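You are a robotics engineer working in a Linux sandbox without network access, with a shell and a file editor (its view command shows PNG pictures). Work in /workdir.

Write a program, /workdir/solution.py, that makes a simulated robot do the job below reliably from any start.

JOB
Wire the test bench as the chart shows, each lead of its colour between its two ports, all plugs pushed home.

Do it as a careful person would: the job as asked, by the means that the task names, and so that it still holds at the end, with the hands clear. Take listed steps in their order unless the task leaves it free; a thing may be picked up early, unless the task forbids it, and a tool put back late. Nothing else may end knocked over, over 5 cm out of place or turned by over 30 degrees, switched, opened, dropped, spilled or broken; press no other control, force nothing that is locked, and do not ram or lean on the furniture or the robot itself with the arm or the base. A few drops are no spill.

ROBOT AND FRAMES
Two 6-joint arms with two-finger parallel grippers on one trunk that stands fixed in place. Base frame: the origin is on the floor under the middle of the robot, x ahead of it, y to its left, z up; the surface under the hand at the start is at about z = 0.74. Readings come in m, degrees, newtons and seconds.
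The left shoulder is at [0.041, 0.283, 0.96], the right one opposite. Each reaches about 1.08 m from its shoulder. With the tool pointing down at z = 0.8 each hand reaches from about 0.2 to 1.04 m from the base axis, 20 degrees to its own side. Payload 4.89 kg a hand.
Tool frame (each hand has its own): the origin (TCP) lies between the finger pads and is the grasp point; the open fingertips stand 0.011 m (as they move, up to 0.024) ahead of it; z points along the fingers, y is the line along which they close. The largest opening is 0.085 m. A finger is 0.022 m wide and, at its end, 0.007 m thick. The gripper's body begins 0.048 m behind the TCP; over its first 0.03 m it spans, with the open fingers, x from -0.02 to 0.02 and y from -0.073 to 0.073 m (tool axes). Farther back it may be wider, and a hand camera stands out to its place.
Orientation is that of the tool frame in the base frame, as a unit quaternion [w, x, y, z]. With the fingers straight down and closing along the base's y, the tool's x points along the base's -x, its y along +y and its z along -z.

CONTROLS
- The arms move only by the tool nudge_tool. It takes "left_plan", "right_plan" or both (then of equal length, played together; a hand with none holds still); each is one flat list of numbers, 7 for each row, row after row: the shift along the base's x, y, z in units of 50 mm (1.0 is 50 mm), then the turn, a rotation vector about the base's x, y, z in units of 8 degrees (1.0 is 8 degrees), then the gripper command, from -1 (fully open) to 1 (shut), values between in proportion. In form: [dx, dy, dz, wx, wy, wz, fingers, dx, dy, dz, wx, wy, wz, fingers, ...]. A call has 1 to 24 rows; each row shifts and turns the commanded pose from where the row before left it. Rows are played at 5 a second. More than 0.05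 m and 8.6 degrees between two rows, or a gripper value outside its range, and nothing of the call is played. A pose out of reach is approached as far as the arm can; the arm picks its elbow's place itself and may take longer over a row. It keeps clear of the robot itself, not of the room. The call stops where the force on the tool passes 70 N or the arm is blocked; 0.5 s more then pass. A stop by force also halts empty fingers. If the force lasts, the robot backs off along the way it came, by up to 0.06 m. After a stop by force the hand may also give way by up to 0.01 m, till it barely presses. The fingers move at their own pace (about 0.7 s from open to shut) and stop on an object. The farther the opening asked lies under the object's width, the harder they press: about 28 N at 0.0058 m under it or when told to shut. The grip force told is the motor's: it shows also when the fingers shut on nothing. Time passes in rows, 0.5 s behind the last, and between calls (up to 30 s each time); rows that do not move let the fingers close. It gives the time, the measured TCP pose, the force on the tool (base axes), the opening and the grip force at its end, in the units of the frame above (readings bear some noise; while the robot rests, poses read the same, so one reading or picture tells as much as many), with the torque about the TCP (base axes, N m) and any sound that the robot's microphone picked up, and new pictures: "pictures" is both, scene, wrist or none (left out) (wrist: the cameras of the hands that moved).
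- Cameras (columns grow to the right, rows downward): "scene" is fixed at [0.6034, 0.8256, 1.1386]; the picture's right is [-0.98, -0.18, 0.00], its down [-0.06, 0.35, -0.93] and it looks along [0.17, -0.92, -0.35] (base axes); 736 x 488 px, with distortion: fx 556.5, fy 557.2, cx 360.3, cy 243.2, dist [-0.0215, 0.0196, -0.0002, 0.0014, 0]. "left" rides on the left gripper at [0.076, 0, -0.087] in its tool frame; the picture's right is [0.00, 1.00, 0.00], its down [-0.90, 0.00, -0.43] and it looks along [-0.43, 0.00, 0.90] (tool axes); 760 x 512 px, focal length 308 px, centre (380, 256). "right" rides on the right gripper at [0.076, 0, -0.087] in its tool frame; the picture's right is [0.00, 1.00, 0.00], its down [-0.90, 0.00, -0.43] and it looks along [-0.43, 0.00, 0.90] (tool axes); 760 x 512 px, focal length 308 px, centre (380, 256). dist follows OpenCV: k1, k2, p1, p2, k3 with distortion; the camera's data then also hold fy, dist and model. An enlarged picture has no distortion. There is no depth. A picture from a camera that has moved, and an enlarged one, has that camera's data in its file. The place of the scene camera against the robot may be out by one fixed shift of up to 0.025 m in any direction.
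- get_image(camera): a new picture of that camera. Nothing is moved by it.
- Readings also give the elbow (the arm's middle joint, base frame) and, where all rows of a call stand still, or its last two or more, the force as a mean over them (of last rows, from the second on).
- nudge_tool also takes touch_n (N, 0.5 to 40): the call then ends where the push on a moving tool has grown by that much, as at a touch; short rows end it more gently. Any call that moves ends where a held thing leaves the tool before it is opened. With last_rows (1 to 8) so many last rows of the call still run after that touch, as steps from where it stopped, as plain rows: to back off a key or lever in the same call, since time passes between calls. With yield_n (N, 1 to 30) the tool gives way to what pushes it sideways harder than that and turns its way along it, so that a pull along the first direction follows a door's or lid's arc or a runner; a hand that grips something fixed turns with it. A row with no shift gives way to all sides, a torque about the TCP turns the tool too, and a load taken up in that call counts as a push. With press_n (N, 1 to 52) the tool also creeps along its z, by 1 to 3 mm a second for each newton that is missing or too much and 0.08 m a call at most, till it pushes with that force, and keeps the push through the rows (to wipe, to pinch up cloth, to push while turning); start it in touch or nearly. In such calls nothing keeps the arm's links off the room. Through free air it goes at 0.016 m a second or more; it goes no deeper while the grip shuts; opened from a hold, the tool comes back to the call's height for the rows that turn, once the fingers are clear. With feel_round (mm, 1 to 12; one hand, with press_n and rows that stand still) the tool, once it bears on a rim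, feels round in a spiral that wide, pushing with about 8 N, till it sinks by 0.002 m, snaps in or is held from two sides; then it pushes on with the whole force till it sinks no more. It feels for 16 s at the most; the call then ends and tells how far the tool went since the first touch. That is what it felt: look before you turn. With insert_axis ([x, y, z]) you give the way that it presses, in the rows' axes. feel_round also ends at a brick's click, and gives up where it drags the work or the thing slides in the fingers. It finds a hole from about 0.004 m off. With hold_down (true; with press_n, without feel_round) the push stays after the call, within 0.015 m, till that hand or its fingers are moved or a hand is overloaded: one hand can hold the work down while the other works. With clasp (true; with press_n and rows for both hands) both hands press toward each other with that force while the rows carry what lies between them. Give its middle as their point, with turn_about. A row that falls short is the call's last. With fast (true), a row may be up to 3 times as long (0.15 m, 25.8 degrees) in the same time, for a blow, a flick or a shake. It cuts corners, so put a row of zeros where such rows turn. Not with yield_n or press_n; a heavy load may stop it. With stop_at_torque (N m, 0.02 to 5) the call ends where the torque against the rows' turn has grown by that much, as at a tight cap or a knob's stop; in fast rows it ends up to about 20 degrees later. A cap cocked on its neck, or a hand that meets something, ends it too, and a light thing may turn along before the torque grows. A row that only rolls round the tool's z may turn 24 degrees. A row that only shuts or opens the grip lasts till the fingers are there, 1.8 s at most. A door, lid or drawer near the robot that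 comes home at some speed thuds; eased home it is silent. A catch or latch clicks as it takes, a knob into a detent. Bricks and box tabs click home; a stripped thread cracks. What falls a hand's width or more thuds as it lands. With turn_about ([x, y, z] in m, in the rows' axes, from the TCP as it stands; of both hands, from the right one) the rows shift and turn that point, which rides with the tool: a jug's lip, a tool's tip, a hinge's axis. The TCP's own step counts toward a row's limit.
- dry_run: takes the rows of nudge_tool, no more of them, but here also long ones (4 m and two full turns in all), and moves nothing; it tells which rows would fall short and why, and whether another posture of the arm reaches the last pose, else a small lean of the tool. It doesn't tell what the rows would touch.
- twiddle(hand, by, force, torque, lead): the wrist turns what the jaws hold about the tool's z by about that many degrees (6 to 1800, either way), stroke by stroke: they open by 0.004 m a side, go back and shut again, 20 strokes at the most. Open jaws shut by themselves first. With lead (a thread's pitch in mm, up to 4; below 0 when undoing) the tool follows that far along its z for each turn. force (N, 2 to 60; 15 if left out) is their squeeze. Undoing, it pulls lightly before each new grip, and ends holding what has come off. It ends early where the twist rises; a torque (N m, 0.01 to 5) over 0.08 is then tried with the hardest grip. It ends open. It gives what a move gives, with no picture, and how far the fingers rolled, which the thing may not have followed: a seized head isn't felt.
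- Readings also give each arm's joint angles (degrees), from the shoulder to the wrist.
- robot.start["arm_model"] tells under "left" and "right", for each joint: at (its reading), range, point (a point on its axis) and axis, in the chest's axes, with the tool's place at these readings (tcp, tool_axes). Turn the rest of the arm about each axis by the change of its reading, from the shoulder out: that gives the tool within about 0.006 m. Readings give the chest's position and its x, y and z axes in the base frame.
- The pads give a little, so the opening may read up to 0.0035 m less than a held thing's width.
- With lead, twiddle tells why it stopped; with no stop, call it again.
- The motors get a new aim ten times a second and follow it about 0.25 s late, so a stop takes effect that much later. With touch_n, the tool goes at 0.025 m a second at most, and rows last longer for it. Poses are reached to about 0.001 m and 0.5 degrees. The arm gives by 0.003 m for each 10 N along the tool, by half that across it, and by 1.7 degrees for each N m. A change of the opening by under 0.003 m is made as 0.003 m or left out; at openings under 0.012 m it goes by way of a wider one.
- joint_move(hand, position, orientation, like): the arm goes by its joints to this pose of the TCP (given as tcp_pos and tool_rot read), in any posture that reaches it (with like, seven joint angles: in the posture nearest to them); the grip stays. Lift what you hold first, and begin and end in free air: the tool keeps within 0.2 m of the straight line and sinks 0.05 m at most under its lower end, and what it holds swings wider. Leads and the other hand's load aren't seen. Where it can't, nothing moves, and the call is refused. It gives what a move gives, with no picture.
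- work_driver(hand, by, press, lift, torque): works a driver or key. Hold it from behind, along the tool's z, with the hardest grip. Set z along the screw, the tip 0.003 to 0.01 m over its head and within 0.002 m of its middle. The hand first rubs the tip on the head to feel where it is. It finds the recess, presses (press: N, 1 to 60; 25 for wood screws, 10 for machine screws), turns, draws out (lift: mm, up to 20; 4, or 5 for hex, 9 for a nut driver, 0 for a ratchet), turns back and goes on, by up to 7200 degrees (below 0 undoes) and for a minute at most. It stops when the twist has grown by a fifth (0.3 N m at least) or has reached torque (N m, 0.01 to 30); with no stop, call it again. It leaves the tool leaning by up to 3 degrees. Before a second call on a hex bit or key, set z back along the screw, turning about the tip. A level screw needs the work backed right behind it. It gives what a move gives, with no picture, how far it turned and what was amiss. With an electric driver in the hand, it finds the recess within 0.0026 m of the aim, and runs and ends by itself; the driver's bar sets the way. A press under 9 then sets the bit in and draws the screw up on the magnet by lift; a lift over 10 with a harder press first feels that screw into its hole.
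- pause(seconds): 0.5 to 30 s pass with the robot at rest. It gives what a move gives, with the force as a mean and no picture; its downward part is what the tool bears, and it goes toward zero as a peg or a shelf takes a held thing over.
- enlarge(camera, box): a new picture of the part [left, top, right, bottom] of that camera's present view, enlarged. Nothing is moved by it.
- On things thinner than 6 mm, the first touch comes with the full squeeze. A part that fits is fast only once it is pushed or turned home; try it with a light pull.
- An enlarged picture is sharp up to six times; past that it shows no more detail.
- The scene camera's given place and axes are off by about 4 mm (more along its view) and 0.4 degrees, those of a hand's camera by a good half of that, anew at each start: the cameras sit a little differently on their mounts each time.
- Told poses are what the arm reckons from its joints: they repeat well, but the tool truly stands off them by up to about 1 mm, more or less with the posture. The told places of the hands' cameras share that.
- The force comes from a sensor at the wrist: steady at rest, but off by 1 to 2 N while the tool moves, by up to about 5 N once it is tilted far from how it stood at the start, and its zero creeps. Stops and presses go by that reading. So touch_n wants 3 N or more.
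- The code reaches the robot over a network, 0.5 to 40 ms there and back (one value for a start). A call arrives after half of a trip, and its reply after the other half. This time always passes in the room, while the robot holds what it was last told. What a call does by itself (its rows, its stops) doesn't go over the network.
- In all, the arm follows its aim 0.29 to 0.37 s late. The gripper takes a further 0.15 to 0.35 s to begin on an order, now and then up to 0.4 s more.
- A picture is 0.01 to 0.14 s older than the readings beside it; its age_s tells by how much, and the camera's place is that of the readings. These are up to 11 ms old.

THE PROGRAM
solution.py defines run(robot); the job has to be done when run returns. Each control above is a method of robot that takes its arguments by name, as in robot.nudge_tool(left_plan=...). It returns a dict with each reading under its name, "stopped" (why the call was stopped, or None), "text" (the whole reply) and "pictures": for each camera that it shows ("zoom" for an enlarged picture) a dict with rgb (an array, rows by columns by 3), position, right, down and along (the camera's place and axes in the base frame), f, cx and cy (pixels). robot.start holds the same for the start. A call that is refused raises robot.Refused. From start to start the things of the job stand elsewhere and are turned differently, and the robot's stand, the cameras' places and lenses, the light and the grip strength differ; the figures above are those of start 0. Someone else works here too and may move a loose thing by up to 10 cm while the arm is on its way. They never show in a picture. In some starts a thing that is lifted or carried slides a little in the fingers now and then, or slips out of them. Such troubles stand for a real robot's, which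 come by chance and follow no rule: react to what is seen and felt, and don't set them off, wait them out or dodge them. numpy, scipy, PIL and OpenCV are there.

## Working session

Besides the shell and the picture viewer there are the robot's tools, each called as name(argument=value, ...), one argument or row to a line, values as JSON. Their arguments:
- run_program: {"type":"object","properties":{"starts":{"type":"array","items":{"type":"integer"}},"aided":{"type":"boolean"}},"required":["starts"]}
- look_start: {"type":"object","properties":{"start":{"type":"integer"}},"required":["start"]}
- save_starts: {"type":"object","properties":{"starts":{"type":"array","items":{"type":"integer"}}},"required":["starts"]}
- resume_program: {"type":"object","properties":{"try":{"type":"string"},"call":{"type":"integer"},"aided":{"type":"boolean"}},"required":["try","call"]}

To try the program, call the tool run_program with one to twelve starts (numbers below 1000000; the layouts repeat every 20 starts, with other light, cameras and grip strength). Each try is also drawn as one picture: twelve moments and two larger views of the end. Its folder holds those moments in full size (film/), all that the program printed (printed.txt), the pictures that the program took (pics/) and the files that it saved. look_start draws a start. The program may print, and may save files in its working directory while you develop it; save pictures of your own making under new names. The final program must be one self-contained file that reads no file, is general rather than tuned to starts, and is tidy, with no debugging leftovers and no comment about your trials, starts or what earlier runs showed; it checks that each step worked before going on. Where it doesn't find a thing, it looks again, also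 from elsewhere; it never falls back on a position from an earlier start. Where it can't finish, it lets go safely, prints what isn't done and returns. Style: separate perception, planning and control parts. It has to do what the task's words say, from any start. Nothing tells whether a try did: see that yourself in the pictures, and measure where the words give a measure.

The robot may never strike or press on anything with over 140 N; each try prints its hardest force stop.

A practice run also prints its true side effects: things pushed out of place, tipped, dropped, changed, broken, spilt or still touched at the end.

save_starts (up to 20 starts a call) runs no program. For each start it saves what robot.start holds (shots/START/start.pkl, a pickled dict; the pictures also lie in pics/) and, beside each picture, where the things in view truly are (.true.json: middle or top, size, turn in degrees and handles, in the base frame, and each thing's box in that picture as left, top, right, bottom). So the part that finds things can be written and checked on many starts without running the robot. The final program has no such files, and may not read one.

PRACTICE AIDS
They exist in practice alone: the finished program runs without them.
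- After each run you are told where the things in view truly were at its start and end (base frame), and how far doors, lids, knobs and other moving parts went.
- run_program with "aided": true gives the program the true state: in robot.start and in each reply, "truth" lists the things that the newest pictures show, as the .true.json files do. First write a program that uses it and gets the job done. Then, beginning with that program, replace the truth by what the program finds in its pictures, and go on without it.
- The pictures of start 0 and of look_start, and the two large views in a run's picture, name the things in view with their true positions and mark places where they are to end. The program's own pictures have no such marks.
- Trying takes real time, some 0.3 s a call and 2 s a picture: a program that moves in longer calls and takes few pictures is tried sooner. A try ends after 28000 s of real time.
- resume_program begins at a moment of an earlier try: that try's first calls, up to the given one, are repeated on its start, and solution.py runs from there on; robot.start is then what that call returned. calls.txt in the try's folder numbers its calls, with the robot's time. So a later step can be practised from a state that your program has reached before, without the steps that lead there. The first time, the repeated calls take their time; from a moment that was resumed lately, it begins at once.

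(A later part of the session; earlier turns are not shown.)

```bash
cd /workdir && cat dev/build.py dev/lint.py && cat src/00_parts.py src/10_views.py
```

```text
"""python3 dev/build.py [final | extra tail files...]"""
import sys,glob
src=''.join(open(f).read().strip('\n')+'\n\n\n' for f in sorted(glob.glob('/workdir/src/*.py'))).rstrip('\n')+'\n'
if sys.argv[1:]!=['final']:
    src+=open('/workdir/dev/tail.py').read()+''.join('\n'+open(f).read() for f in sys.argv[1:])
compile(src,'solution.py','exec')
open('/workdir/solution.py','w').write(src)
print(len(src.splitlines()),'lines')
import ast,re,collections
s=open('/workdir/solution.py').read(); t=ast.parse(s)
for i,l in enumerate(s.splitlines(),1):
    if len(l)>120 or l!=l.rstrip(): print('line',i,len(l))
uses=collections.Counter()
for n in ast.walk(t):
    if isinstance(n,ast.Name) and isinstance(n.ctx,ast.Load): uses[n.id]+=1
    if isinstance(n,ast.Attribute) and isinstance(n.ctx,ast.Load): uses[n.attr]+=1
for n in ast.walk(t):
    if isinstance(n,(ast.FunctionDef,ast.ClassDef)) and not uses[n.name] and not n.name.startswith('__'): print('unused def',n.name)
    if isinstance(n,(ast.Import,ast.ImportFrom)):
        for a in n.names:
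            if not uses[(a.asname or a.name)]: print('unused import',a.name)
    if isinstance(n,ast.Name) and isinstance(n.ctx,ast.Store) and not uses[n.id] and n.id!='_': print('unused name',n.id,n.lineno)
    if isinstance(n,ast.Attribute) and isinstance(n.ctx,ast.Store) and not uses[n.attr]: print('unused attr',n.attr,n.lineno)
    if isinstance(n,ast.FunctionDef):
        loads={m.id for m in ast.walk(n) if isinstance(m,ast.Name) and isinstance(m.ctx,ast.Load)}
        for a in n.args.args:
            if a.arg not in loads and a.arg!='self': print('unused arg',n.name,a.arg)
        for m in ast.walk(n):
            if isinstance(m,ast.Name) and isinstance(m.ctx,ast.Store) and m.id not in loads and m.id!='_': print('unused local',n.name,m.id)
import builtins
defined={n.id for n in ast.walk(t) if isinstance(n,ast.Name) and isinstance(n.ctx,ast.Store)}|{n.name for n in ast.walk(t) if isinstance(n,(ast.FunctionDef,ast.ClassDef))}|{a.arg for n in ast.walk(t) if isinstance(n,ast.arguments) for a in n.args+[x for x in (n.vararg,n.kwarg) if x]}|{(a.asname or a.name) for n in ast.walk(t) if isinstance(n,(ast.Import,ast.ImportFrom)) for a in n.names}|{n.name for n in ast.walk(t) if isinstance(n,ast.ExceptHandler)}
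print('undefined',{n.id for n in ast.walk(t) if isinstance(n,ast.Name)}-defined-set(dir(builtins)))
"""Wire the test bench: four charging leads and four test leads, sixteen plugs.

The program surveys the bench with the hand cameras, reads from the chart which phone
belongs to which hub port, and then wires one lead after the other.  A lead is lifted
clear of the rest by one plug and laid down again so that its other end lies free; each
plug is measured in the fingers, lined up with its port and pushed until it snaps home.

All places are in the bench frame: x toward the devices, y along them to the left, z up
from the table top.  Lengths are in metres, angles in degrees.
"""
import contextlib
import functools
import itertools
import re
from dataclasses import dataclass, field, replace

import cv2
import numpy as np
from scipy import ndimage, optimize
from scipy.spatial.transform import Rotation


# ======================================================================================
# What is known of the parts and the robot
# ======================================================================================

@dataclass(frozen=True)
class PlugType:
    """A plug's body and metal tip.  Its frame: origin at the body's front, x along the tip."""
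    name: str
    length: float
    width: float
    height: float
    tip_length: float
    tip_width: float
    tip_height: float


WIDE = PlugType("wide", 0.024, 0.016, 0.008, 0.009, 0.012, 0.0045)
NARROW = PlugType("narrow", 0.022, 0.012, 0.0065, 0.0065, 0.00825, 0.0025)
TEST = PlugType("test", 0.026, 0.010, 0.009, 0.014, 0.0035, 0.0035)

SLEEVE_LENGTH = 0.009       # the strain relief behind a plug's body
CABLE_LENGTH = 0.295        # from sleeve to sleeve
LEAD_SPAN = 0.345           # of a stretched lead, from one plug's front to the other's middle
EDGE_RADIUS = 0.0015        # of a plug's body
PORT_PLAY = 0.0006          # between a tip and its hole, and also the width of the hole's rim
SOCKET_RING = 0.0075        # radius of the coloured ring round a test socket
PORT_HEIGHT = 0.040
DEVICE_HEIGHT = 0.061
PHONE_HEIGHT = 0.047
ROW_ENDS = (0.048, 0.032)   # how far the devices reach beyond the first and the last port
TABLE_HEIGHT = 0.74
WORKING_DEPTH = 0.28        # roughly, from the table's front edge to the devices

# Colours as they show beside a table top of colour TABLE_RGB.
TABLE_RGB = np.array([125.0, 157.0, 183.0])
LEAD_RGB = {"white": (235, 232, 232), "red": (200, 55, 52), "black": (42, 40, 43),
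            "yellow": (220, 178, 62), "blue": (45, 85, 175)}
PHONE_RGB = {"red": (200, 55, 52), "yellow": (220, 178, 55), "green": (55, 150, 75),
             "pink": (228, 150, 185)}
# Weights of the logarithms of red, green and blue in which a part stands out from the table.
CONTRASTS = {"white": (1, 0, -1), "red": (1, 0, -1), "yellow": (1, 0, -1), "metal": (1, 0, -1),
             "blue": (-1, 0, 0), "black": (0, 0, -1)}
TEST_COLOURS = ("red", "black", "yellow", "blue")

# The gripper, in the tool frame.
FULL_OPENING = 0.085
PAD_HALF_WIDTH = 0.011
PAD_THICKNESS = 0.0072
PAD_CORNER = 0.0052
TIP_REACH = 0.0243          # of nearly shut fingertips, ahead of the TCP
OPEN_TIP_REACH = 0.011
PIVOT_SETBACK = 0.018       # of the middle of the pads' hold behind a plug's front
CAMERA_PLACE = np.array([0.076, 0.0, -0.087])
CAMERA_AXES = np.array([[0.0, 1.0, 0.0], [-0.902, 0.0, -0.431], [-0.431, 0.0, 0.902]])
CAMERA_SIZE = (760, 512)
CAMERA_FOCAL = 308.5
CLEAR_ROWS = 296            # picture rows above the open fingers
ARM_GIVE = 0.0003           # metres for each newton
PARKING_PLACE = np.array([0.40, 0.33, 1.06])    # of the idle left hand, in the base frame


class Setback(Exception):
    """A step did not work; the hand is to let go and the job to go on from a fresh look."""


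# ======================================================================================
# Geometry
# ======================================================================================

FORWARD, LEFT, UP = np.eye(3)


def unit(vectors):
    return vectors / np.linalg.norm(vectors, axis=-1, keepdims=True)


def wrap(angle):
    return (angle + 180.0) % 360.0 - 180.0


def heading(yaw):
    """The level unit vector(s) of that yaw."""
    radians = np.radians(yaw)
    return np.stack([np.cos(radians), np.sin(radians), np.zeros_like(radians)], axis=-1)


def yaw_of(vector):
    return float(np.degrees(np.arctan2(vector[1], vector[0])))


def turned(yaw, pitch=0.0, roll=0.0):
    """Axes (columns) turned by yaw, rolled about the new x, then pitched nose down."""
    return Rotation.from_euler("ZXY", [yaw, roll, pitch], degrees=True).as_matrix()


@dataclass(frozen=True)
class Pose:
    """A place of the TCP.  The fingers lean by `tilt` toward `yaw`, with the camera behind."""
    position: np.ndarray
    yaw: float = 0.0
    tilt: float = 0.0
    roll: float = 0.0

    @property
    def axes(self):
        return turned(self.yaw, 180.0 - self.tilt, self.roll)

    def shifted(self, shift):
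        return replace(self, position=self.position + shift)

    def at_height(self, z):
        return replace(self, position=np.array([*self.position[:2], z]))

    def toward(self, other, share):
        def mix(a, b):
            return a + (b - a) * share
        return Pose(mix(self.position, other.position), mix(self.yaw, other.yaw),
                    mix(self.tilt, other.tilt), mix(self.roll, other.roll))


def placing(tool_point, place, yaw=0.0, tilt=0.0, roll=0.0):
    """The pose that brings a point of the tool to that place."""
    pose = Pose(np.asarray(place, float), yaw, tilt, roll)
    return pose.shifted(-pose.axes @ tool_point)


class Frame:
    """The bench frame, as seen from the robot's base frame."""

    def __init__(self, yaw):
        self.yaw = yaw
        self.axes = turned(yaw)

    def vector(self, base_vector):
        return np.asarray(base_vector, float) @ self.axes

    def point(self, base_point):
        return self.vector(base_point) - TABLE_HEIGHT * UP

    def to_base(self, vector):
        return self.axes @ vector


@dataclass(eq=False)
class Port:
    """A socket on a device's face, and whether a plug is home in it."""
    kind: PlugType
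    position: np.ndarray
    rgb: np.ndarray
    score: float
    name: str = ""
    filled: bool = False

    def ahead(self, distance):
        """The point that far in front of the port."""
        return self.position - distance * FORWARD

    @property
    def cable_end(self):
        """Where the cable leaves a plug that is home here."""
        return self.ahead(self.kind.length + SLEEVE_LENGTH)


@dataclass(eq=False)
class Link:
    """One line of the chart.

    While only one end is home, `landing` is where the other plug was laid, and `strangers`
    are the plugs that lay about before.
    """
    colour: str
    ports: tuple
    landing: np.ndarray = None
    strangers: list = field(default_factory=list)
    fresh_starts: int = 0

    @property
    def open_ports(self):
        return [port for port in self.ports if not port.filled]

    def other(self, port):
        return self.ports[port is self.ports[0]]

    def covers(self, points, margin=0.0):
        """Whether any of these points of the table lies under the loop that the wired lead makes."""
        low, high = sorted(port.position[1] for port in self.ports)
        depth = 0.43 * np.sqrt(CABLE_LENGTH ** 2 - (high - low) ** 2)
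        return bool(np.any((points[..., 0] > self.ports[0].cable_end[0] - depth - margin)
                           & (np.abs(points[..., 1] - (low + high) / 2) < (high - low) / 2 + 0.01 + margin)))

    def __str__(self):
        return f"{self.colour} lead from {self.ports[0].name} to {self.ports[1].name}"


@dataclass
class Bench:
    """The table's front edge and ends, and the row of devices.  A wall adjoins the right end."""
    front: float
    right: float
    left: float
    face: float
    ports: list = field(default_factory=list)
    links: list = field(default_factory=list)

    @property
    def middle(self):
        return (self.left + self.right) / 2

    def edge_distance(self, points):
        """How far these points lie inside the table's open edges."""
        return np.minimum(points[..., 0] - self.front, self.left - points[..., 1])

    def in_row(self, points, margin=0.0):
        """Whether these points lie on or over the row of devices, or within that margin of it."""
        ends = [port.position[1] for port in self.ports]
        return ((points[..., 0] > self.face - margin) & (points[..., 1] < max(ends) + ROW_ENDS[0] + margin)
                & (points[..., 1] > min(ends) - ROW_ENDS[1] - margin))


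@dataclass(eq=False)
class Plug:
    """A plug that lies on the table; `position` is the middle of its body."""
    colour: str
    kind: PlugType
    position: np.ndarray
    yaw: float
    score: float

    def point(self, along):
        """The point of its axis that far ahead of the body's front."""
        return self.position + heading(self.yaw) * (self.kind.length / 2 + along)

    @property
    def cable_end(self):
        return self.point(-self.kind.length - SLEEVE_LENGTH)

    @property
    def line(self):
        """Points along it, from its front to its cable."""
        return np.linspace(self.point(0.0), self.cable_end, 7)

    def matches(self, other, distance, angle):
        return (self.colour == other.colour and abs(wrap(self.yaw - other.yaw)) < angle
                and np.linalg.norm(self.position - other.position) < distance)


@dataclass(eq=False)
class Lead:
    """A loose lead: the one or two plugs that were found of it, points along it, and the leads that lie on it."""
    plugs: list
    line: np.ndarray
    under: list = field(default_factory=list)

    @property
    def twin(self):
        """The lead that is twisted round this one, so that each lies on the other; or None."""
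        return self.under[0] if len(self.under) == 1 and self.under[0].under == [self] else None


@dataclass
class Hold:
    """A plug in the fingers: its front in the tool frame, and the tool's tilt that makes it level."""
    colour: str
    kind: PlugType
    front: np.ndarray
    tilt: float

    def pose_at(self, port, standoff, roll=0.0):
        """The pose that lines the plug up with a port, with its tip that far in front of it."""
        return placing(self.tip, port.ahead(standoff), 0.0, self.tilt, roll)

    @property
    def axis(self):
        return turned(0.0, self.tilt - 180.0) @ FORWARD

    @property
    def tip(self):
        return self.front + self.kind.tip_length * self.axis

    @property
    def protrusion(self):
        """How far the plug's body stands out ahead of the fingertips."""
        return (self.front - (-PAD_HALF_WIDTH, 0.0, TIP_REACH)) @ self.axis

# ======================================================================================
# Perception: pictures
# ======================================================================================

def sample(image, pixels, outside=0.0):
    """The image's values at these (column, row) places."""
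    pixels = np.asarray(pixels, np.float32)
    count = pixels.size // 2
    sheet = np.zeros((-(-count // 1024) * 1024, 2), np.float32)
    sheet[:count] = pixels.reshape(-1, 2)
    values = cv2.remap(image, sheet.reshape(-1, 1024, 2), None, cv2.INTER_LINEAR,
                       borderValue=(outside,) * 4)
    return values.reshape(len(sheet), -1)[:count].reshape(pixels.shape[:-1] + image.shape[2:])


def smooth(image, sigma):
    return cv2.GaussianBlur(np.asarray(image, np.float32), (0, 0), sigma)


def chroma(rgb):
    """Colour without brightness: the logarithms of green and blue over red."""
    logs = np.log(np.asarray(rgb, np.float32) + 4.0)
    return logs[..., 1:] - logs[..., :1]


class View:
    """A hand camera's picture with its place in the bench frame."""

    def __init__(self, picture, frame, clear_rows=None):
        self.rgb = np.asarray(picture["rgb"], np.float32)
        self.eye = frame.point(picture["position"])
        self.axes = frame.vector([picture["right"], picture["down"], picture["along"]])
        self.focal = picture["f"]
        self.centre = np.array([picture["cx"], picture["cy"]]) - 0.5
        self.clear_rows = clear_rows or len(self.rgb)

    def corrected(self, shift, turn, gains):
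        """The view with its camera shifted, turned by that rotation vector, and its colours scaled."""
        self.rgb, self.eye = self.rgb * np.float32(gains), self.eye + shift
        self.axes = Rotation.from_rotvec(turn, degrees=True).apply(self.axes)
        return self

    def project(self, points):
        local = (points - self.eye) @ self.axes.T
        return self.centre + self.focal * local[..., :2] / np.maximum(local[..., 2:], 1e-3)

    def shows(self, points):
        pixels = self.project(points)
        return ((pixels >= 1) & (pixels <= (self.rgb.shape[1] - 2, self.clear_rows - 2))).all(-1)

    def colours(self, points):
        return sample(self.rgb, self.project(points))

    def rays(self, pixels):
        return (pixels - self.centre) / self.focal @ self.axes[:2] + self.axes[2]

    def beside(self, point, shift):
        """The point as far away as this one that shows so many pixels beside it."""
        return self.eye + np.linalg.norm(point - self.eye) * unit(self.rays(self.project(point) + shift))

    def on_table(self, pixels):
        """Where the rays of these pixels meet the table top's plane."""
        rays = self.rays(pixels)
        return self.eye - rays * self.eye[2] / np.minimum(rays[..., 2:], -1e-3)


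class Grid:
    """A level raster: rows run along x, columns along y."""

    def __init__(self, low, high, step, z=0.0):
        self.low, self.step, self.z = np.asarray(low[:2], float), step, z
        self.x, self.y = (np.arange(a, b, step) for a, b in zip(low[:2], high[:2]))
        self.points = np.stack(np.broadcast_arrays(self.x[:, None], self.y, z), axis=-1)

    def read(self, layer, points, outside=0.0):
        return sample(layer, (points[..., 1::-1] - self.low[::-1]) / self.step, outside)

    def picture(self, views):
        """The views laid on the raster, and where they cover it."""
        rgb = np.zeros(self.points.shape, np.float32)
        seen = np.zeros(rgb.shape[:2], bool)
        for view in views:
            fresh = view.shows(self.points) & ~seen
            if fresh.any():
                rgb[fresh] = view.colours(self.points[fresh])
                seen |= fresh
        return rgb, seen


def table_colour(rgb):
    """The colour of the table top, the bluest large part of these pixels; or None if it is not there."""
    pixels = rgb.reshape(-1, 3)[::5]
    blueness = chroma(pixels).sum(1) * (pixels.sum(1) > 120)
    for level in np.arange(1.1, 0.15, -0.05):
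        if np.sum(np.abs(blueness - level) < 0.075) > max(0.03 * len(pixels), 200):
            return np.median(pixels[(blueness > max(level - 0.25, 0.05)) & (blueness < level + 0.075)], axis=0)
    return None


def unlike_table(rgb, table):
    """How far each pixel is from bare table, lit or shaded (shade is a little bluer); 1 is the limit."""
    tint = np.abs(chroma(rgb) - chroma(table) - (0.01, 0.05)) / (0.09, 0.17)
    return np.maximum(tint.max(-1), 0.3 * table.sum() / (rgb.sum(-1) + 1.0))


def table_mask(view):
    """The table top in the clear part of a view, with the leads on it closed over."""
    rgb = smooth(view.rgb, 1.5)[:view.clear_rows]
    table = table_colour(rgb)
    if table is None:
        return np.zeros(rgb.shape[:2], bool)
    mask = ndimage.binary_opening(unlike_table(rgb, table) < 1.0, iterations=2)
    mask = cv2.morphologyEx(mask.astype(np.uint8), cv2.MORPH_CLOSE, np.ones((21, 21), np.uint8))
    labels = ndimage.label(mask)[0]
    sizes = np.bincount(labels.ravel(), minlength=2)[1:]
    return labels == 1 + sizes.argmax()


def fit_outline(view, image, outline, placed, start, spread, reaches):
    """Move a model's outline onto the edges at which `image` falls off outward.

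    `outline(values)` gives short pieces of the outline as pairs of the model's points, which
    run clockwise round it in the picture, and `placed(values, points)` puts such points in
    the bench frame.  `spread` is how well `start` is known, and `reaches` how many pixels
    the rounds search.  Returns the values and the share of the outline that lies on an edge.
    """
    image, start, spread = smooth(image, 1.0), np.array(start, float), np.array(spread, float)
    values = start.copy()
    for reach in reaches:
        pieces = outline(values)
        ends = view.project(placed(values, pieces))
        pixels, outward = ends.mean(1), unit(ends[:, 1] - ends[:, 0])[:, ::-1] * (1, -1)
        steps = np.arange(-reach - 1, reach + 1.25, 0.5)
        profiles = sample(image, pixels[:, None] + steps[:, None] * outward[:, None], np.nan)
        fall, steps = np.nan_to_num(profiles[:, :-4] - profiles[:, 4:]).clip(0), steps[2:-2]
        peak = steps[(fall * np.exp(-(steps / reach) ** 2)).argmax(1)]
        near = fall ** 3 * (np.abs(steps - peak[:, None]) <= 1.5)
        offsets = (near * steps).sum(1) / (near.sum(1) + 1e-9)
        strength = np.minimum(fall.max(1) / (np.percentile(fall.max(1), 60) + 1e-9), 1.0)
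        moved = [view.project(placed(values + 0.01 * change, pieces)).mean(1) for change in np.diag(spread)]
        slopes = ((moved - pixels) * outward).sum(-1).T / 0.01
        step = np.zeros(len(values))
        for _ in range(8):
            misses = offsets - slopes @ step
            weights = 0.1 * strength / (1 + (misses / (0.3 * reach)) ** 2) ** 2
            step = np.linalg.solve((slopes.T * weights) @ slopes + np.eye(len(values)),
                                   slopes.T @ (weights * offsets) + (start - values) / spread)
        values = values + step * spread
    return values, float(np.mean((np.abs(misses) < 1.5) & (strength > 0.3)))


def pieces_of(first, last, count):
    """A line cut into so many pieces, each a pair of points."""
    points = np.linspace(np.array(first, float), np.array(last, float), count + 1)
    return np.stack([points[:-1], points[1:]], axis=1)


def best_outline_match(view, image, pieces, placed, trials):
    """Of these trial values, those that put the outline on the steepest edges."""
    ends = view.project(np.array([placed(values, pieces) for values in trials]))
    pixels, outward = ends.mean(2), 4.0 * unit(ends[:, :, 1] - ends[:, :, 0])[..., ::-1] * (1, -1)
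    image = smooth(image, 3.0)
    fall = sample(image, pixels - outward, np.nan) - sample(image, pixels + outward, np.nan)
    return trials[np.nan_to_num(fall).clip(-40, 40).mean(1).argmax()]


def measure_mount(view, tcp, tool_axes, gap):
    """How the camera sits off its told place, from the outline of the open fingers.

    Returns its shift in tool axes and its roll about the tool's z, and the share of the
    outline that was found.
    """
    tip, half, inner = OPEN_TIP_REACH, PAD_HALF_WIDTH, -gap / 2
    corner_x, corner_z = half - 0.17 * PAD_CORNER, tip - 0.45 * PAD_CORNER
    finger = np.concatenate([
        pieces_of((corner_x, inner - 0.005, corner_z), (corner_x, inner - 0.001, corner_z), 20),
        pieces_of((0.4 * half, inner, tip), (-0.4 * half, inner, tip), 20),
        pieces_of((-half, inner, tip - 0.007), (-half, inner, tip - 0.034), 20)])
    pieces = np.concatenate([finger, finger[:, ::-1] * (1, -1, 1)])

    def placed(error, points):
        from_eye = points - CAMERA_PLACE - error[:3]
        from_eye = from_eye - np.radians(error[3]) * np.cross(UP, from_eye)
        return tcp + (CAMERA_PLACE + from_eye) @ tool_axes.T

    darkness = -view.rgb[..., 2]
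    span = np.arange(-0.009, 0.0091, 0.001)
    trials = np.array(list(itertools.product(span, span, span, [0.0])))
    start = best_outline_match(view, darkness, pieces[::3], placed, trials)
    return fit_outline(view, darkness, lambda _: pieces, placed, start, [0.004] * 3 + [0.3], (10, 6, 4, 3, 3))
```

```bash
cd /workdir && cat src/55_plan.py
```

```text
# ======================================================================================
# Planning: which plug goes where, and how
# ======================================================================================

GRASP_TILT = 20.0           # leaves plug and port in the camera's view between the fingers
UPRIGHT_TILT = 4.0          # keeps the camera over the devices
RAKE_TILT = 15.0
RAKE_OPENING = 0.004
GRASP_SETBACK = 0.0238      # of the fingertips' lowest corner behind a plug's front
GRASP_PLAY = 0.008          # of the opening over a plug's width
TRAVEL_HEIGHT = 0.13
SETTING_HEIGHT = 0.018      # from which a plug is lowered to the table by feel
HANG_HEIGHT = 0.40          # at which a lead hangs clear of everything
FAR_STANDOFF = 0.090        # at which the camera sees a held plug against the table
NEAR_STANDOFF = 0.020
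HANDS_APART = 0.28          # at the least, when both work at once
MOST_CROWDING = 0.06        # of the fingers' places beside a plug that is to be grasped
ROUGH = np.inf              # a limit on crowding that lets the fingers come down even on a cable
RESTING_MARGIN = 0.09       # between the table's edge and a loose lead's end, which would pull the rest over
LAYING_RADIUS = 0.345       # of the hand's arc round the tip of the free plug, so that the cable never buckles
LANDING_RADIUS = 0.29       # of a free plug round the port that holds its lead's other end


def fingertip_pose(point, yaw, tilt):
    """The pose that sets the lowest corner of the fingertips on the table at that point."""
    return placing(np.array([PAD_HALF_WIDTH, 0.0, TIP_REACH]), [*point[:2], 0.0], yaw, tilt)


def grasp_pose(plug, tilt=GRASP_TILT):
    return fingertip_pose(plug.point(-GRASP_SETBACK), plug.yaw, tilt)


def hold_of(plug, grasp):
    """How a plug sits in fingers that shut on it with their tips on the table."""
    front = (plug.point(0.0) - grasp.position) @ grasp.axes
    return Hold(plug.colour, plug.kind, front * (1.0, 0.0, 1.0), grasp.tilt)


def usual_hold(kind):
    plug = Plug("", kind, kind.height / 2 * UP, 0.0, 0.0)
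    return hold_of(plug, grasp_pose(plug))


def hand_points(opening):
    """Points on the gripper and its camera, in the tool frame."""
    rises = np.array([0.0, 0.012, 0.025, 0.037, 0.039, 0.047, 0.055, 0.063, 0.072, 0.09])
    widths = opening / 2 + np.interp(rises, [0.0, 0.037, 0.039, 0.09], [0.0075, 0.010, 0.023, 0.054])
    depths = np.interp(rises, [0.037, 0.06], [PAD_HALF_WIDTH, 0.02])
    fingers = [(x * depth, y * width, TIP_REACH - rise) for rise, width, depth in zip(rises, widths, depths)
               for x in (-1, 0, 1) for y in (-1, -0.6, 0.6, 1)]
    return np.array(fingers + list(itertools.product((0.06, 0.08, 0.098), (-0.02, 0.0, 0.02), [-0.058])))


@dataclass
class Plugging:
    """A plug's way into its port, from the table or, with no `plug`, out of that same port.

    For a lead's first plug, `landing` is where the other one comes to lie.
    """
    arm: object
    plug: Plug
    link: Link
    port: Port
    roll: float
    paths: list
    landing: np.ndarray = None
    crowding: float = MOST_CROWDING


@dataclass
class Clearing:
    """A lead is lifted by one plug and laid out elsewhere, while the other hand holds the plug `anchor`, if any."""
    arm: object
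    plug: Plug
    tilt: float
    paths: list
    crowding: float = MOST_CROWDING
    anchor: Plug = None


@dataclass
class Raking:
    """The shut fingers go down behind a lead at `start` and draw it away from the devices."""
    arm: object
    plug: Plug
    start: Pose
    end: Pose


class Planner:
    """Chooses arms, grasps and paths on the surveyed bench."""

    def __init__(self, bench, arms):
        self.bench, self.arms = bench, arms
        self.tried = []

    def tries_near(self, place):
        """How often the fingers have gone for something at that place in vain."""
        return sum(np.linalg.norm((place - other)[:2]) < 0.012 for other in self.tried)

    # ---- the hand's way

    def viewpoint(self, eye, tilt, slack, preferred):
        """The arm and pose that bring a camera to that place, or within `slack` of it along y."""
        options = []
        for arm in self.arms:
            for shift in sorted(np.linspace(-slack, slack, 13), key=abs):
                pose = placing(CAMERA_PLACE, eye + shift * LEFT, 0.0, tilt)
                if arm.kinematics.allows(pose, self.bench):
                    options.append((abs(shift) + slack / 2 * (arm is not preferred), arm, pose))
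                    break
        if not options:
            raise Setback("no arm reaches a place to look from")
        return min(options, key=lambda option: option[0])[1:]

    def route(self, arm, start, goal):
        """The poses that lead from one pose to another over everything on the table."""
        first, last = (pose.at_height(max(pose.position[2], TRAVEL_HEIGHT)) for pose in (start, goal))
        for spare in (0.0, 0.25, 0.33, 0.42):
            inner = [replace(pose, position=np.array([min(pose.position[0], self.bench.face - spare / 2),
                                                      max(pose.position[1], self.bench.right + spare),
                                                      pose.position[2]])) for pose in (first, last)]
            route = [first, *inner, last] if spare else [first, last]
            if arm.kinematics.allows_path(route, self.bench):
                return route + [goal]
        return [first, last, goal]

    def hand_is_clear(self, pose, opening, margin=0.005):
        """Whether the hand can come down to that pose past the devices and the plugs in them."""
        points = pose.position + hand_points(opening) @ pose.axes.T
        places = np.array([port.position[1] for port in self.bench.ports])
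        tops = np.array([PHONE_HEIGHT if port.kind is NARROW else DEVICE_HEIGHT for port in self.bench.ports])
        near = np.abs(points[:, 1:2] - places) < np.abs(points[:, 1:2] - places).min(1, keepdims=True) + 0.025
        blocked = self.bench.in_row(points, margin) & (points[:, 2] < (near * tops).max(1) + 0.003)
        for port in self.bench.ports:
            if port.filled:
                blocked |= ((points[:, 0] > port.cable_end[0] - 0.012) & (points[:, 2] < PORT_HEIGHT + 0.008)
                            & (np.abs(points[:, 1] - port.position[1]) < port.kind.width / 2 + 0.005))
        return not blocked.any()

    def has_room(self, plug, tilt=GRASP_TILT):
        return (self.hand_is_clear(grasp_pose(plug, tilt), plug.kind.width + GRASP_PLAY)
                and self.bench.edge_distance(plug.point(-GRASP_SETBACK)) > 0.002)

    def lies_free(self, scan, plug, tilt=GRASP_TILT, crowding=MOST_CROWDING):
        return (scan.crowding(plug) < crowding and self.has_room(plug, tilt)
                and self.tries_near(plug.position) < (4 if crowding == ROUGH else 2))

    def in_loop(self, plug, *coming):
        """Whether a plug lies within the loop of a wired lead, or of one of those to come."""
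        return any(link.covers(plug.position, 0.02) for link in self.bench.links
                   if link in coming or not link.open_ports)

    def lifts_free(self, scan, plug, tilt=GRASP_TILT, crowding=MOST_CROWDING):
        """Whether a loose lead can be lifted by this plug.  Within a loop, it would raise that round the fingers."""
        return self.lies_free(scan, plug, tilt, crowding) and (crowding == ROUGH or not self.in_loop(plug))

    def close_look(self, arm, plug):
        """The pose over a plug from which the arm's camera looks most steeply at it, or None."""
        poses = (grasp_pose(plug).shifted(0.10 * UP + ahead * heading(plug.yaw)) for ahead in (0.04, 0.015, -0.01))
        return next((pose for pose in poses if arm.kinematics.allows(pose, self.bench)), None)

    def can_grasp(self, arm, plug, tilt=GRASP_TILT):
        return arm.kinematics.allows(grasp_pose(plug, tilt), self.bench) and self.close_look(arm, plug) is not None

    @functools.lru_cache(maxsize=32)
    def grasps(self, plug):
        """The arms and tilts with which a plug can be grasped."""
        return [(arm, tilt) for tilt in (UPRIGHT_TILT, GRASP_TILT) if self.has_room(plug, tilt)
                for arm in self.arms if self.can_grasp(arm, plug, tilt)]

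    def roll_for(self, arm, port):
        """The least roll about a round pin with which an arm serves a port, or None if it cannot."""
        hold = usual_hold(port.kind)
        for roll in (0.0, -12.0, -20.0, -27.0, -34.0) if port.kind is TEST else (0.0,):
            if all(arm.kinematics.allows(hold.pose_at(port, standoff, roll), self.bench)
                   for standoff in (FAR_STANDOFF, -port.kind.tip_length - 0.004)):
                return roll
        return None

    def servers(self, port):
        """The arms that serve a port, each with its roll, the handiest first."""
        rolls = [(arm, self.roll_for(arm, port)) for arm in self.arms]
        return sorted((pair for pair in rolls if pair[1] is not None),
                      key=lambda pair: (-pair[1], np.linalg.norm(port.position - pair[0].kinematics.points[0])))

    # ---- laying a lead out

    def lifting(self, arm, start, drawn=False):
        """The path that lifts a lead clear of everything from the hold at `start`, or None.

        The lead is peeled off the table or, if `drawn`, first drawn out along itself.
        """
        bench, ahead = self.bench, heading(start.yaw)
        path = [start.shifted(0.05 * UP), start.shifted(0.17 * ahead + 0.16 * UP if drawn else 0.07 * UP)]
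        top = replace(start, position=np.clip(path[-1].position - 0.12 * ahead,
                                              (bench.front + 0.125, bench.right + 0.33, HANG_HEIGHT),
                                              (bench.front + 0.16, bench.left - 0.12, HANG_HEIGHT)), roll=0.0)
        inward = unit((arm.kinematics.points[0] - top.position) * (1.0, 1.0, 0.0))
        for nearer, lower in itertools.product(np.arange(0.0, 0.21, 0.025), (0.0, 0.015, 0.03)):
            near = top.shifted(nearer * inward - lower * UP)
            if arm.kinematics.allows(near, bench):
                return path + [near] if arm.kinematics.allows_path(path + [near], bench) else None
        return None

    def laying(self, arm, lift, landing, goal):
        """Three paths for a lead: the lift, the way to hang over `landing`, and the arc that lays it toward `goal`.

        Returns None if the arm cannot follow them.
        """
        way = unit((goal.position - landing) * (1.0, 1.0, 0.0))
        for drag, lean in ((0.015, 0.0), (0.015, -18.0), (0.015, 18.0), (0.05, 0.0), (0.08, 0.0)) if lift else ():
            tip = landing - (0.018 + drag) * way
            arc = [Pose(tip + (LAYING_RADIUS + 0.003 * count) * (np.cos(angle) * way + np.sin(angle) * UP),
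                        yaw_of(way), lift[-1].tilt, lean * max(1.0 - count / 3, 0.0))
                   for count, angle in enumerate(np.radians([71.0, 60.0, 48.0, 36.0, 25.0, 16.0]))]
            hang = arc[0].shifted(0.045 * UP)
            if arm.kinematics.allows_path([lift[-1], hang, *arc, goal], self.bench):
                return [lift, [hang], [*arc, goal]]
        return None

    def landing_cost(self, scan, plug, margin=0.045):
        """How bad a place this is for a plug that lands only roughly, and is to keep that margin from the edge."""
        overhang = margin - self.bench.edge_distance(plug.position + 0.055 * heading(plug.yaw))
        if overhang > 0.03 or not self.has_room(plug):
            return np.inf
        return (4.0 * scan.clutter_at(plug.position) + 15.0 * max(overhang, 0.0) + self.in_loop(plug)
                + 0.3 * self.tries_near(plug.position))

    def landings(self, scan, link, port):
        """The best places for the free plug of a lead whose other end goes into `port`, each with its cost."""
        other, options = link.other(port), []
        servers = self.servers(other)
        for yaw in np.sign(other.position[1] - port.position[1]) * np.arange(101.0, 132.0, 5.0):
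            plug = Plug(link.colour, other.kind, port.cable_end * (1, 1, 0) + LANDING_RADIUS * heading(yaw), yaw, 1.0)
            cost = self.landing_cost(scan, plug) + 0.004 * abs(abs(yaw) - 120.0)
            if cost < np.inf and any(self.can_grasp(arm, plug) for arm, _ in servers):
                options.append((cost, plug.position))
        return sorted(options, key=lambda option: option[0])

    # ---- plugging in

    def traps(self, link, lead):
        """Whether a link's loop would keep a lead from being taken.

        A test lead can be drawn out by an end that lies free, but under a phone's loop a lead drags the phone.
        """
        return link.covers(lead.line) and (link.colour == "white" or not any(
            self.grasps(plug) and not self.in_loop(plug, link) for plug in lead.plugs))

    def first_plug(self, scan, leads, links, harmless=False):
        """The best plan for starting one of these leads, or None; if `harmless`, its loop is to trap no other.

        A phone's plug is never the first, since it cannot be drawn out again without dragging the phone.
        """
        options = []
        for link, port in ((link, port) for link in links for port in link.ports if port.kind is not NARROW):
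            for lead in leads:
                covered = [other for other in leads if other is not lead and link.covers(other.line)]
                plugs = [plug for plug in lead.plugs if (plug.colour, plug.kind) == (link.colour, port.kind)
                         and self.lifts_free(scan, plug)]
                if harmless and any(self.traps(link, other) for other in covered):
                    continue
                for (cost, landing), plug in itertools.product(plugs and self.landings(scan, link, port), plugs):
                    cost += (0.3 * (len(covered) - len(lead.plugs)) + 0.5 * len(lead.under)
                             - 4.0 * lead.line[:, 0].mean() + 10.0 * scan.crowding(plug)
                             + 0.5 * (1.0 - plug.score + self.tries_near(plug.position)))
                    options.append((cost, plug, link, port, landing))
        for _, plug, link, port, landing in sorted(options, key=lambda option: option[0]):
            for arm, roll in self.servers(port):
                goal = usual_hold(port.kind).pose_at(port, FAR_STANDOFF, roll)
                lift = (arm, GRASP_TILT) in self.grasps(plug) and self.lifting(arm, grasp_pose(plug))
                paths = self.laying(arm, lift, landing, goal)
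                if paths:
                    return Plugging(arm, plug, link, port, roll, paths, landing)
        return None

    def fresh_start(self, scan, link):
        """A plan that draws a half-wired lead's plug out, lays the lead anew and plugs it in again; or None."""
        port = link.other(*link.open_ports)
        servers = [] if port.kind is NARROW else self.servers(port)
        for (_, landing), (arm, roll) in itertools.product(self.landings(scan, link, port), servers):
            start, goal = (usual_hold(port.kind).pose_at(port, standoff, roll) for standoff in (0.03, FAR_STANDOFF))
            paths = self.laying(arm, self.lifting(arm, start), landing, goal)
            if paths:
                return Plugging(arm, None, link, port, roll, paths, landing)
        return None

    def second_plug(self, scan, plug, link):
        """The plan for finishing a lead with this plug, or None.  Each fresh start makes it less choosy."""
        port, = link.open_ports
        crowding = MOST_CROWDING * min(1 + link.fresh_starts, 4)
        for arm, roll in self.servers(port) if self.lies_free(scan, plug, crowding=crowding) else ():
            goal = usual_hold(port.kind).pose_at(port, FAR_STANDOFF, roll)
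            path = [grasp_pose(plug).shifted(0.06 * UP), goal.shifted(0.025 * UP), goal]
            if self.can_grasp(arm, plug) and arm.kinematics.allows_path(path, self.bench):
                return Plugging(arm, plug, link, port, roll, [path], crowding=crowding)
        return None

    # ---- getting leads out of the way

    def resting_places(self, scan, plug, lead):
        """Where a lead that is held by this plug can be laid clear of all loops, best first.

        Each place is the lead as it will lie, with the held plug first.
        """
        bench, options = self.bench, []
        others = np.array([other.position for other in scan.plugs if other not in lead.plugs]).reshape(-1, 1, 3)
        for x, y, yaw in itertools.product(bench.front + np.arange(0.04, 0.15, 0.015),
                                           np.arange(bench.right + 0.12, bench.left - 0.03, 0.04),
                                           (-100.0, -90.0, -80.0, 80.0, 90.0, 100.0)):
            held = replace(plug, position=np.array([x, y, 0.0]), yaw=yaw)
            free = Plug(plug.colour, {WIDE: NARROW, NARROW: WIDE, TEST: TEST}[plug.kind],
                        held.point(-LEAD_SPAN), -yaw, 1.0)
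            line = np.linspace(held.position, free.position, 18)
            if (free.position[1] < bench.right + 0.12 or not scan.shows(line + 0.03 * heading(yaw))
                    or not scan.shows(free.point(0.04)) or any(link.covers(line, 0.02) for link in bench.links)):
                continue
            gaps = np.linalg.norm(others - line, axis=-1).min(1)
            cost = (self.landing_cost(scan, free, RESTING_MARGIN) + 3.0 * scan.clutter_at(held.position)
                    + 4.0 * np.mean([scan.clutter_at(point) for point in line])
                    + 15.0 * (0.045 - gaps).clip(0).sum() + 0.3 * np.linalg.norm(line.mean(0) - lead.line.mean(0)))
            if cost < np.inf:
                options.append((cost, Lead([held, free], line)))
        return [place for _, place in sorted(options, key=lambda option: option[0])]

    def laying_aside(self, scan, plug, lead, links, arms, drawn=False):
        """A plan for one of these arms to lay a lead where it is in no loop's way and can be started; or None."""
        lifts = [(arm, tilt, self.lifting(arm, grasp_pose(plug, tilt), drawn))
                 for arm, tilt in self.grasps(plug) if arm in arms]
        for place, (arm, tilt, lift) in itertools.product(lifts and self.resting_places(scan, plug, lead)[:40], lifts):
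            held, free = place.plugs
            paths = self.laying(arm, lift, free.position, grasp_pose(held, tilt).shifted(SETTING_HEIGHT * UP))
            if paths and self.first_plug(scan, [place], links):
                return Clearing(arm, plug, tilt, paths)
        return None

    def clearing(self, scan, leads, links, crowding=MOST_CROWDING):
        """A plan that lays one of these leads aside, or None."""
        options = [(10.0 * scan.crowding(plug) - lead.line[:, 0].mean() + 0.02 * (plug.kind is NARROW)
                    + 0.3 * len(lead.under) + self.tries_near(plug.position), plug, lead)
                   for lead in leads for plug in lead.plugs if self.lifts_free(scan, plug, UPRIGHT_TILT, crowding)]
        for _, plug, lead in sorted(options, key=lambda option: option[0]):
            plan = self.laying_aside(scan, plug, lead, links, self.arms)
            if plan:
                return replace(plan, crowding=crowding)
        return None

    def parting(self, scan, leads, links):
        """A plan that draws a twisted lead out of its twin, which the other hand holds by the far end; or None."""
        options = [(plug, lead, anchor) for lead in leads if lead.twin
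                   for plug, anchor in itertools.product(lead.plugs, lead.twin.plugs)
                   if abs(plug.position[1] - anchor.position[1]) > HANDS_APART
                   and all(self.lifts_free(scan, end, UPRIGHT_TILT) for end in (plug, anchor))]
        for plug, lead, anchor in sorted(options, key=lambda option: -option[1].line[:, 0].mean()):
            arm, helper = self.arms if plug.position[1] > anchor.position[1] else self.arms[::-1]
            plan = ((helper, UPRIGHT_TILT) in self.grasps(anchor)
                    and self.laying_aside(scan, plug, lead, links, [arm], drawn=True))
            if plan:
                return replace(plan, anchor=anchor)
        return None

    def raking(self, scan, leads):
        """A plan that draws a plug of these leads away from the devices where it is too near for the hand."""
        options = []
        for plug in (plug for lead in leads for plug in lead.plugs):
            if plug.position[0] < self.bench.face - 0.075 or self.has_room(plug) or self.tries_near(plug.position) > 2:
                continue
            for point in (plug.position, *scan.course(plug, 0.15)):
                along = np.linalg.norm(point - plug.position)
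                behind = point[0] + (0.006 if along else plug.kind.width / 2 + 0.004)
                corner = np.array([min(behind, self.bench.face - 0.027), point[1], 0.0])
                stroke = self.bench.face - 0.075 - along / 3 - corner[0]
                start = fingertip_pose(corner, 0.0, RAKE_TILT)
                if stroke < -0.005 and self.hand_is_clear(start, RAKE_OPENING, margin=0.003):
                    under = scan.taken_share(corner + (0.001, -0.011, 0.0), corner + (0.022, 0.011, 0.0))
                    swept = scan.taken_share(corner + (stroke - 0.025, -0.03, 0.0), corner + (-0.018, 0.03, 0.0))
                    options.append((100.0 * (behind - corner[0]) + 3.0 * along + 3.0 * under + 3.0 * swept
                                    + 0.5 * self.tries_near(start.position), start, stroke, plug))
        for _, start, stroke, plug in sorted(options, key=lambda option: option[0]):
            end = start.shifted(stroke * FORWARD)
            for arm in self.arms:
                if arm.kinematics.allows_path([start.at_height(TRAVEL_HEIGHT), start, end], self.bench):
                    return Raking(arm, plug, start, end)
        return None

    def toward_start(self, scan, leads, links, tidy):
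        """The next move toward starting one of these leads, or None.

        If `tidy`, twisted leads are parted first, and leads that a loop would trap are got out of the way.
        """
        in_the_way = [lead for lead in leads if tidy and any(self.traps(link, lead) for link in links)]
        return (tidy and self.parting(scan, leads, links) or self.first_plug(scan, leads, links, harmless=True)
                or self.clearing(scan, in_the_way, links) or self.raking(scan, in_the_way)
                or self.clearing(scan, in_the_way, links, ROUGH) or self.first_plug(scan, leads, links)
                or self.clearing(scan, leads, links) or self.raking(scan, leads)
                or self.clearing(scan, leads, links, ROUGH))
```

```bash
cd /workdir && cat src/60_arm.py
```

```text
# ======================================================================================
# Control: the arms
# ======================================================================================

def straight_steps(way, stride):
    count = int(np.linalg.norm(way) / stride) + 1
    return [(way / count, np.zeros(3))] * count


class Arm:
    """One arm with its gripper and camera."""

    def __init__(self, robot, side, frame):
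        self.robot, self.side, self.reply = robot, side, robot.start
        self.opening = FULL_OPENING
        self.mount_error, self.gains = np.zeros(4), np.ones(3)
        self.felt_heights, self.sounds = [], []
        self.set_frame(frame)

    def set_frame(self, frame):
        self.frame, self.kinematics = frame, Kinematics(self.robot.start, self.side, frame)

    def reading(self, name):
        return self.reply[f"{self.side}_{name}"]

    @property
    def level(self):
        """The height at which this arm's readings put the table top."""
        return float(np.median(self.felt_heights)) if self.felt_heights else 0.0

    @property
    def position(self):
        return self.frame.point(self.reading("tcp_pos")) - self.level * UP

    @property
    def axes(self):
        w, *xyz = self.reading("tool_rot")
        return self.frame.axes.T @ Rotation.from_quat([*xyz, w]).as_matrix()

    @property
    def pose(self):
        yaw, roll, pitch = Rotation.from_matrix(self.axes).as_euler("ZXY", degrees=True)
        return self.kinematics.unwound(Pose(self.position, yaw, wrap(180.0 - pitch), roll))

    @property
    def force(self):
        return self.frame.vector(self.reading("contact_force"))

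    @property
    def gap(self):
        return self.reading("finger_gap")

    @property
    def holds(self):
        return self.opening == 0.0 and self.gap > 0.0015

    def heard(self, sound):
        """How often that sound came since it was last asked for."""
        count = self.sounds.count(sound)
        self.sounds = [other for other in self.sounds if other != sound]
        return count

    def play(self, steps, rest=0, **options):
        """Play (shift, turn) steps and then so many rows at rest.  Tells whether all ran."""
        grip = float(1.0 - 2.0 * self.opening / FULL_OPENING)
        rows = [[*self.frame.to_base(shift) / 0.05, *self.frame.to_base(turn) / 8.0, grip]
                for shift, turn in steps + [(np.zeros(3), np.zeros(3))] * rest]
        for first in range(0, len(rows), 24):
            plan = [float(value) for row in rows[first:first + 24] for value in row]
            try:
                self.reply = self.robot.nudge_tool(**{f"{self.side}_plan": plan}, **options)
            except self.robot.Refused as refusal:
                raise Setback(f"a move was refused: {refusal}") from refusal
            for sounds in re.findall("heard: (.*)", self.reply["text"]):
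                self.sounds += re.findall("[a-z]+", sounds)
            if "left the tool" in (self.reply["stopped"] or ""):
                raise Setback("the lead slipped out of the fingers")
            if self.reply["stopped"]:
                return False
        return True

    def steps(self, poses, stride):
        """The steps that lead from the present pose through these."""
        steps, last = [], self.pose
        for goal in map(self.kinematics.unwound, poses):
            angle = abs(goal.yaw - last.yaw) + np.hypot(goal.tilt - last.tilt, goal.roll - last.roll)
            count = int(np.ceil(max(np.linalg.norm(goal.position - last.position) / stride, angle / 7.5)))
            stations = [last.toward(goal, share) for share in np.linspace(0.0, 1.0, count + 1)]
            steps += [(b.position - a.position,
                       Rotation.from_matrix(b.axes @ a.axes.T).as_rotvec(degrees=True))
                      for a, b in zip(stations, stations[1:])]
            last = goal
        return steps

    def move(self, *poses, stride=0.045, rest=1):
        if not self.play(self.steps(poses, stride), rest):
            raise Setback(f"the {self.side} arm was stopped: {self.reply['stopped']}")

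    def shift(self, way, stride=0.02):
        """Move by that vector without any turn."""
        if not self.play(straight_steps(way, stride), rest=1):
            raise Setback(f"the {self.side} arm was stopped: {self.reply['stopped']}")

    def feel(self, way, force, stride=0.002):
        """Move along that vector until the push has grown by that force.  Tells whether it did."""
        return not self.play(straight_steps(way, stride), touch_n=force)

    def set_opening(self, opening):
        self.opening = opening
        self.play([], rest=2)

    def let_go(self):
        """Open the fingers if they are shut, and draw them back."""
        if self.opening == 0.0:
            self.set_opening(self.gap + GRASP_PLAY)
        if self.position[2] < TRAVEL_HEIGHT:
            self.shift(-0.06 * self.axes[:, 2], stride=0.025)

    def view_of(self, reply, clear_rows=None):
        picture, = reply["pictures"].values()
        return View(picture, self.frame, clear_rows).corrected(self.axes @ self.mount_error[:3] - self.level * UP,
                                                               self.axes[:, 2] * self.mount_error[3], self.gains)

    def look(self):
        return self.view_of(self.robot.get_image(camera=self.side), CLEAR_ROWS)

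    def zoom(self, middle, factor):
        """An enlarged view round that pixel."""
        half = np.array(CAMERA_SIZE) / (2 * factor)
        middle = np.clip(middle, half, CAMERA_SIZE - half)
        box = [int(round(value)) for value in (*middle - half, *middle + half)]
        return self.view_of(self.robot.enlarge(camera=self.side, box=box))

    def zoom_at(self, point, factor):
        local = CAMERA_AXES @ ((point - self.position) @ self.axes - CAMERA_PLACE)
        return self.zoom(np.array(CAMERA_SIZE) / 2 + CAMERA_FOCAL * local[:2] / local[2], factor)


class Rig:
    """Both arms at the bench.  One works while the other is parked or holds a lead down."""

    def __init__(self, robot):
        self.arms = [Arm(robot, side, Frame(0.0)) for side in ("left", "right")]
        self.arm = None
        pictures = [robot.start["pictures"][arm.side] for arm in self.arms]
        self.frame = Frame(self.find_table(robot, pictures))
        for arm in self.arms:
            arm.set_frame(self.frame)
        self.bench, _ = measure_bench([View(picture, self.frame, CLEAR_ROWS) for picture in pictures])
        self.planner = Planner(self.bench, self.arms)

    def find_table(self, robot, pictures):
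        """The yaw of the table's front edge.  Any further pictures that it takes are added to these."""
        for _ in range(3):
            yaw = find_front_edge([View(picture, Frame(0.0), CLEAR_ROWS) for picture in pictures])
            if yaw is not None:
                return yaw
            for arm in self.arms:
                arm.move(replace(arm.pose, tilt=arm.pose.tilt + 10.0).shifted(0.04 * (UP - FORWARD)))
                pictures += robot.get_image(camera=arm.side)["pictures"].values()
        raise Setback("the table's front edge was not found")

    def go(self, goal):
        self.arm.move(*self.planner.route(self.arm, self.arm.pose, goal))

    def park(self, arm):
        place = PARKING_PLACE * (1.0, 1.0 if arm.side == "left" else -1.0, 1.0)
        arm.move(*self.planner.route(arm, arm.pose, Pose(self.frame.point(place), -self.frame.yaw)))

    def other(self, arm):
        return self.arms[arm is self.arms[0]]

    def use(self, arm):
        """Go on with this arm; the other one gets out of its way."""
        if arm is not self.arm:
            self.park(self.other(arm))
            self.arm = arm
            if not arm.mount_error.any():
                self.calibrate()
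        return arm

    @contextlib.contextmanager
    def beside(self, helper):
        """Work with the other arm while this one keeps its hold; then it lets go and is parked."""
        self.arm = self.other(helper)
        try:
            yield
        finally:
            helper.let_go()
            self.park(helper)

    def calibrate(self):
        """Measure how the camera sits and shows colours, with the open fingers against the bare table."""
        arm, bench = self.arm, self.bench
        own = np.clip(arm.position[1], bench.right + 0.3, bench.left - 0.15)
        fits = []
        for shift in (0.0, 0.06, -0.06):
            self.go(placing(CAMERA_PLACE, [bench.front - 0.02, own + shift, 0.21]))
            fits.append(measure_mount(arm.zoom((380, 345), 2.5), arm.position, arm.axes, arm.gap))
            if fits[-1][1] > 0.75:
                break
        arm.mount_error = max(fits, key=lambda fit: fit[1])[0]
        table = table_colour(smooth(arm.look().rgb, 1.5)[:CLEAR_ROWS])
        if table is not None:
            arm.gains = TABLE_RGB / table

    def look_from(self, eye, tilt, slack):
        arm, pose = self.planner.viewpoint(np.array(eye), tilt, slack, self.arm)
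        self.use(arm).opening = FULL_OPENING
        self.go(pose)
        return arm

    def overlook(self, y):
        y = np.clip(y, self.bench.right + 0.2, self.bench.left - 0.1)
        return self.look_from([self.bench.front + 0.02, y, 0.40], 6.0, 0.18)

    def face_ports(self, y, height):
        return self.look_from([self.bench.face - 0.21, y, height], 18.0, 0.24)

    def scan(self, y):
        arm, bench = self.overlook(y), self.bench
        views = [arm.zoom((column, 160), 1.9) for column in (200, 560)]
        y = views[0].eye[1]
        return Scan(views, bench, (bench.front, max(y - 0.45, bench.right)),
                    (bench.face + 0.04, min(y + 0.45, bench.left)), 0.0006)

    def survey_table(self):
        views = []
        for _ in range(3):
            views += [self.overlook(y).look() for y in (self.bench.left - 0.28, self.bench.right + 0.28)]
            self.bench, whole = measure_bench(views)
            self.planner.bench = self.bench
            if whole:
                return
        raise Setback("the ends of the table and the row of devices were not found")

    def survey_ports(self):
        bench, sightings = self.bench, []
        for height, margin in ((0.24, 0.13), (0.20, 0.06), (0.28, 0.10)):
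            for y in np.linspace(bench.left - margin, bench.right + margin, 7):
                view = self.face_ports(y, height).zoom_at(np.array([bench.face, y, PORT_HEIGHT]), 3.8)
                sightings += find_ports(view, bench)
            bench.ports = settle_ports(sightings)
            if [sum(port.kind is kind for port in bench.ports) for kind in (WIDE, NARROW, TEST)] == [4, 4, 8]:
                bench.face = float(np.median([port.position[0] for port in bench.ports]))
                return
        raise Setback("not all sixteen ports were found")

    def survey_chart(self):
        """The phones' colours in the order of the hub's ports."""
        bench = self.bench
        for shift, height in ((0.1, 0.33), (-0.1, 0.30), (0.3, 0.33), (0.0, 0.38), (-0.25, 0.33)):
            arm = self.look_from([bench.front + 0.05, bench.middle + shift, height], 47.0, 0.2)
            for column in (380, 190, 570):
                colours = read_chart(arm.zoom((column, 190), 2.0))
                if colours:
                    return colours
        raise Setback("the chart could not be read")

    def survey(self):
        """Find the ports, and the chart's lines between them."""
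        self.survey_table()
        self.survey_ports()
        self.bench.links = chart_links(self.bench.ports, self.survey_chart())

    def empty_among(self, ports):
        """Those of these ports whose holes show from two places."""
        for height, aside in ((0.24, 0.0), (0.19, 0.03)):
            empty, arm = [], None
            for port in ports:
                y = port.position[1]
                if arm is None or abs(arm.position[1] - y) > 0.11:
                    arm = self.face_ports(y + aside - 0.07, height)
                if locate_port(arm.zoom_at(port.position, 6.0), port, 0.004)[1] > 0.6:
                    empty.append(port)
            ports = empty
        return ports
```

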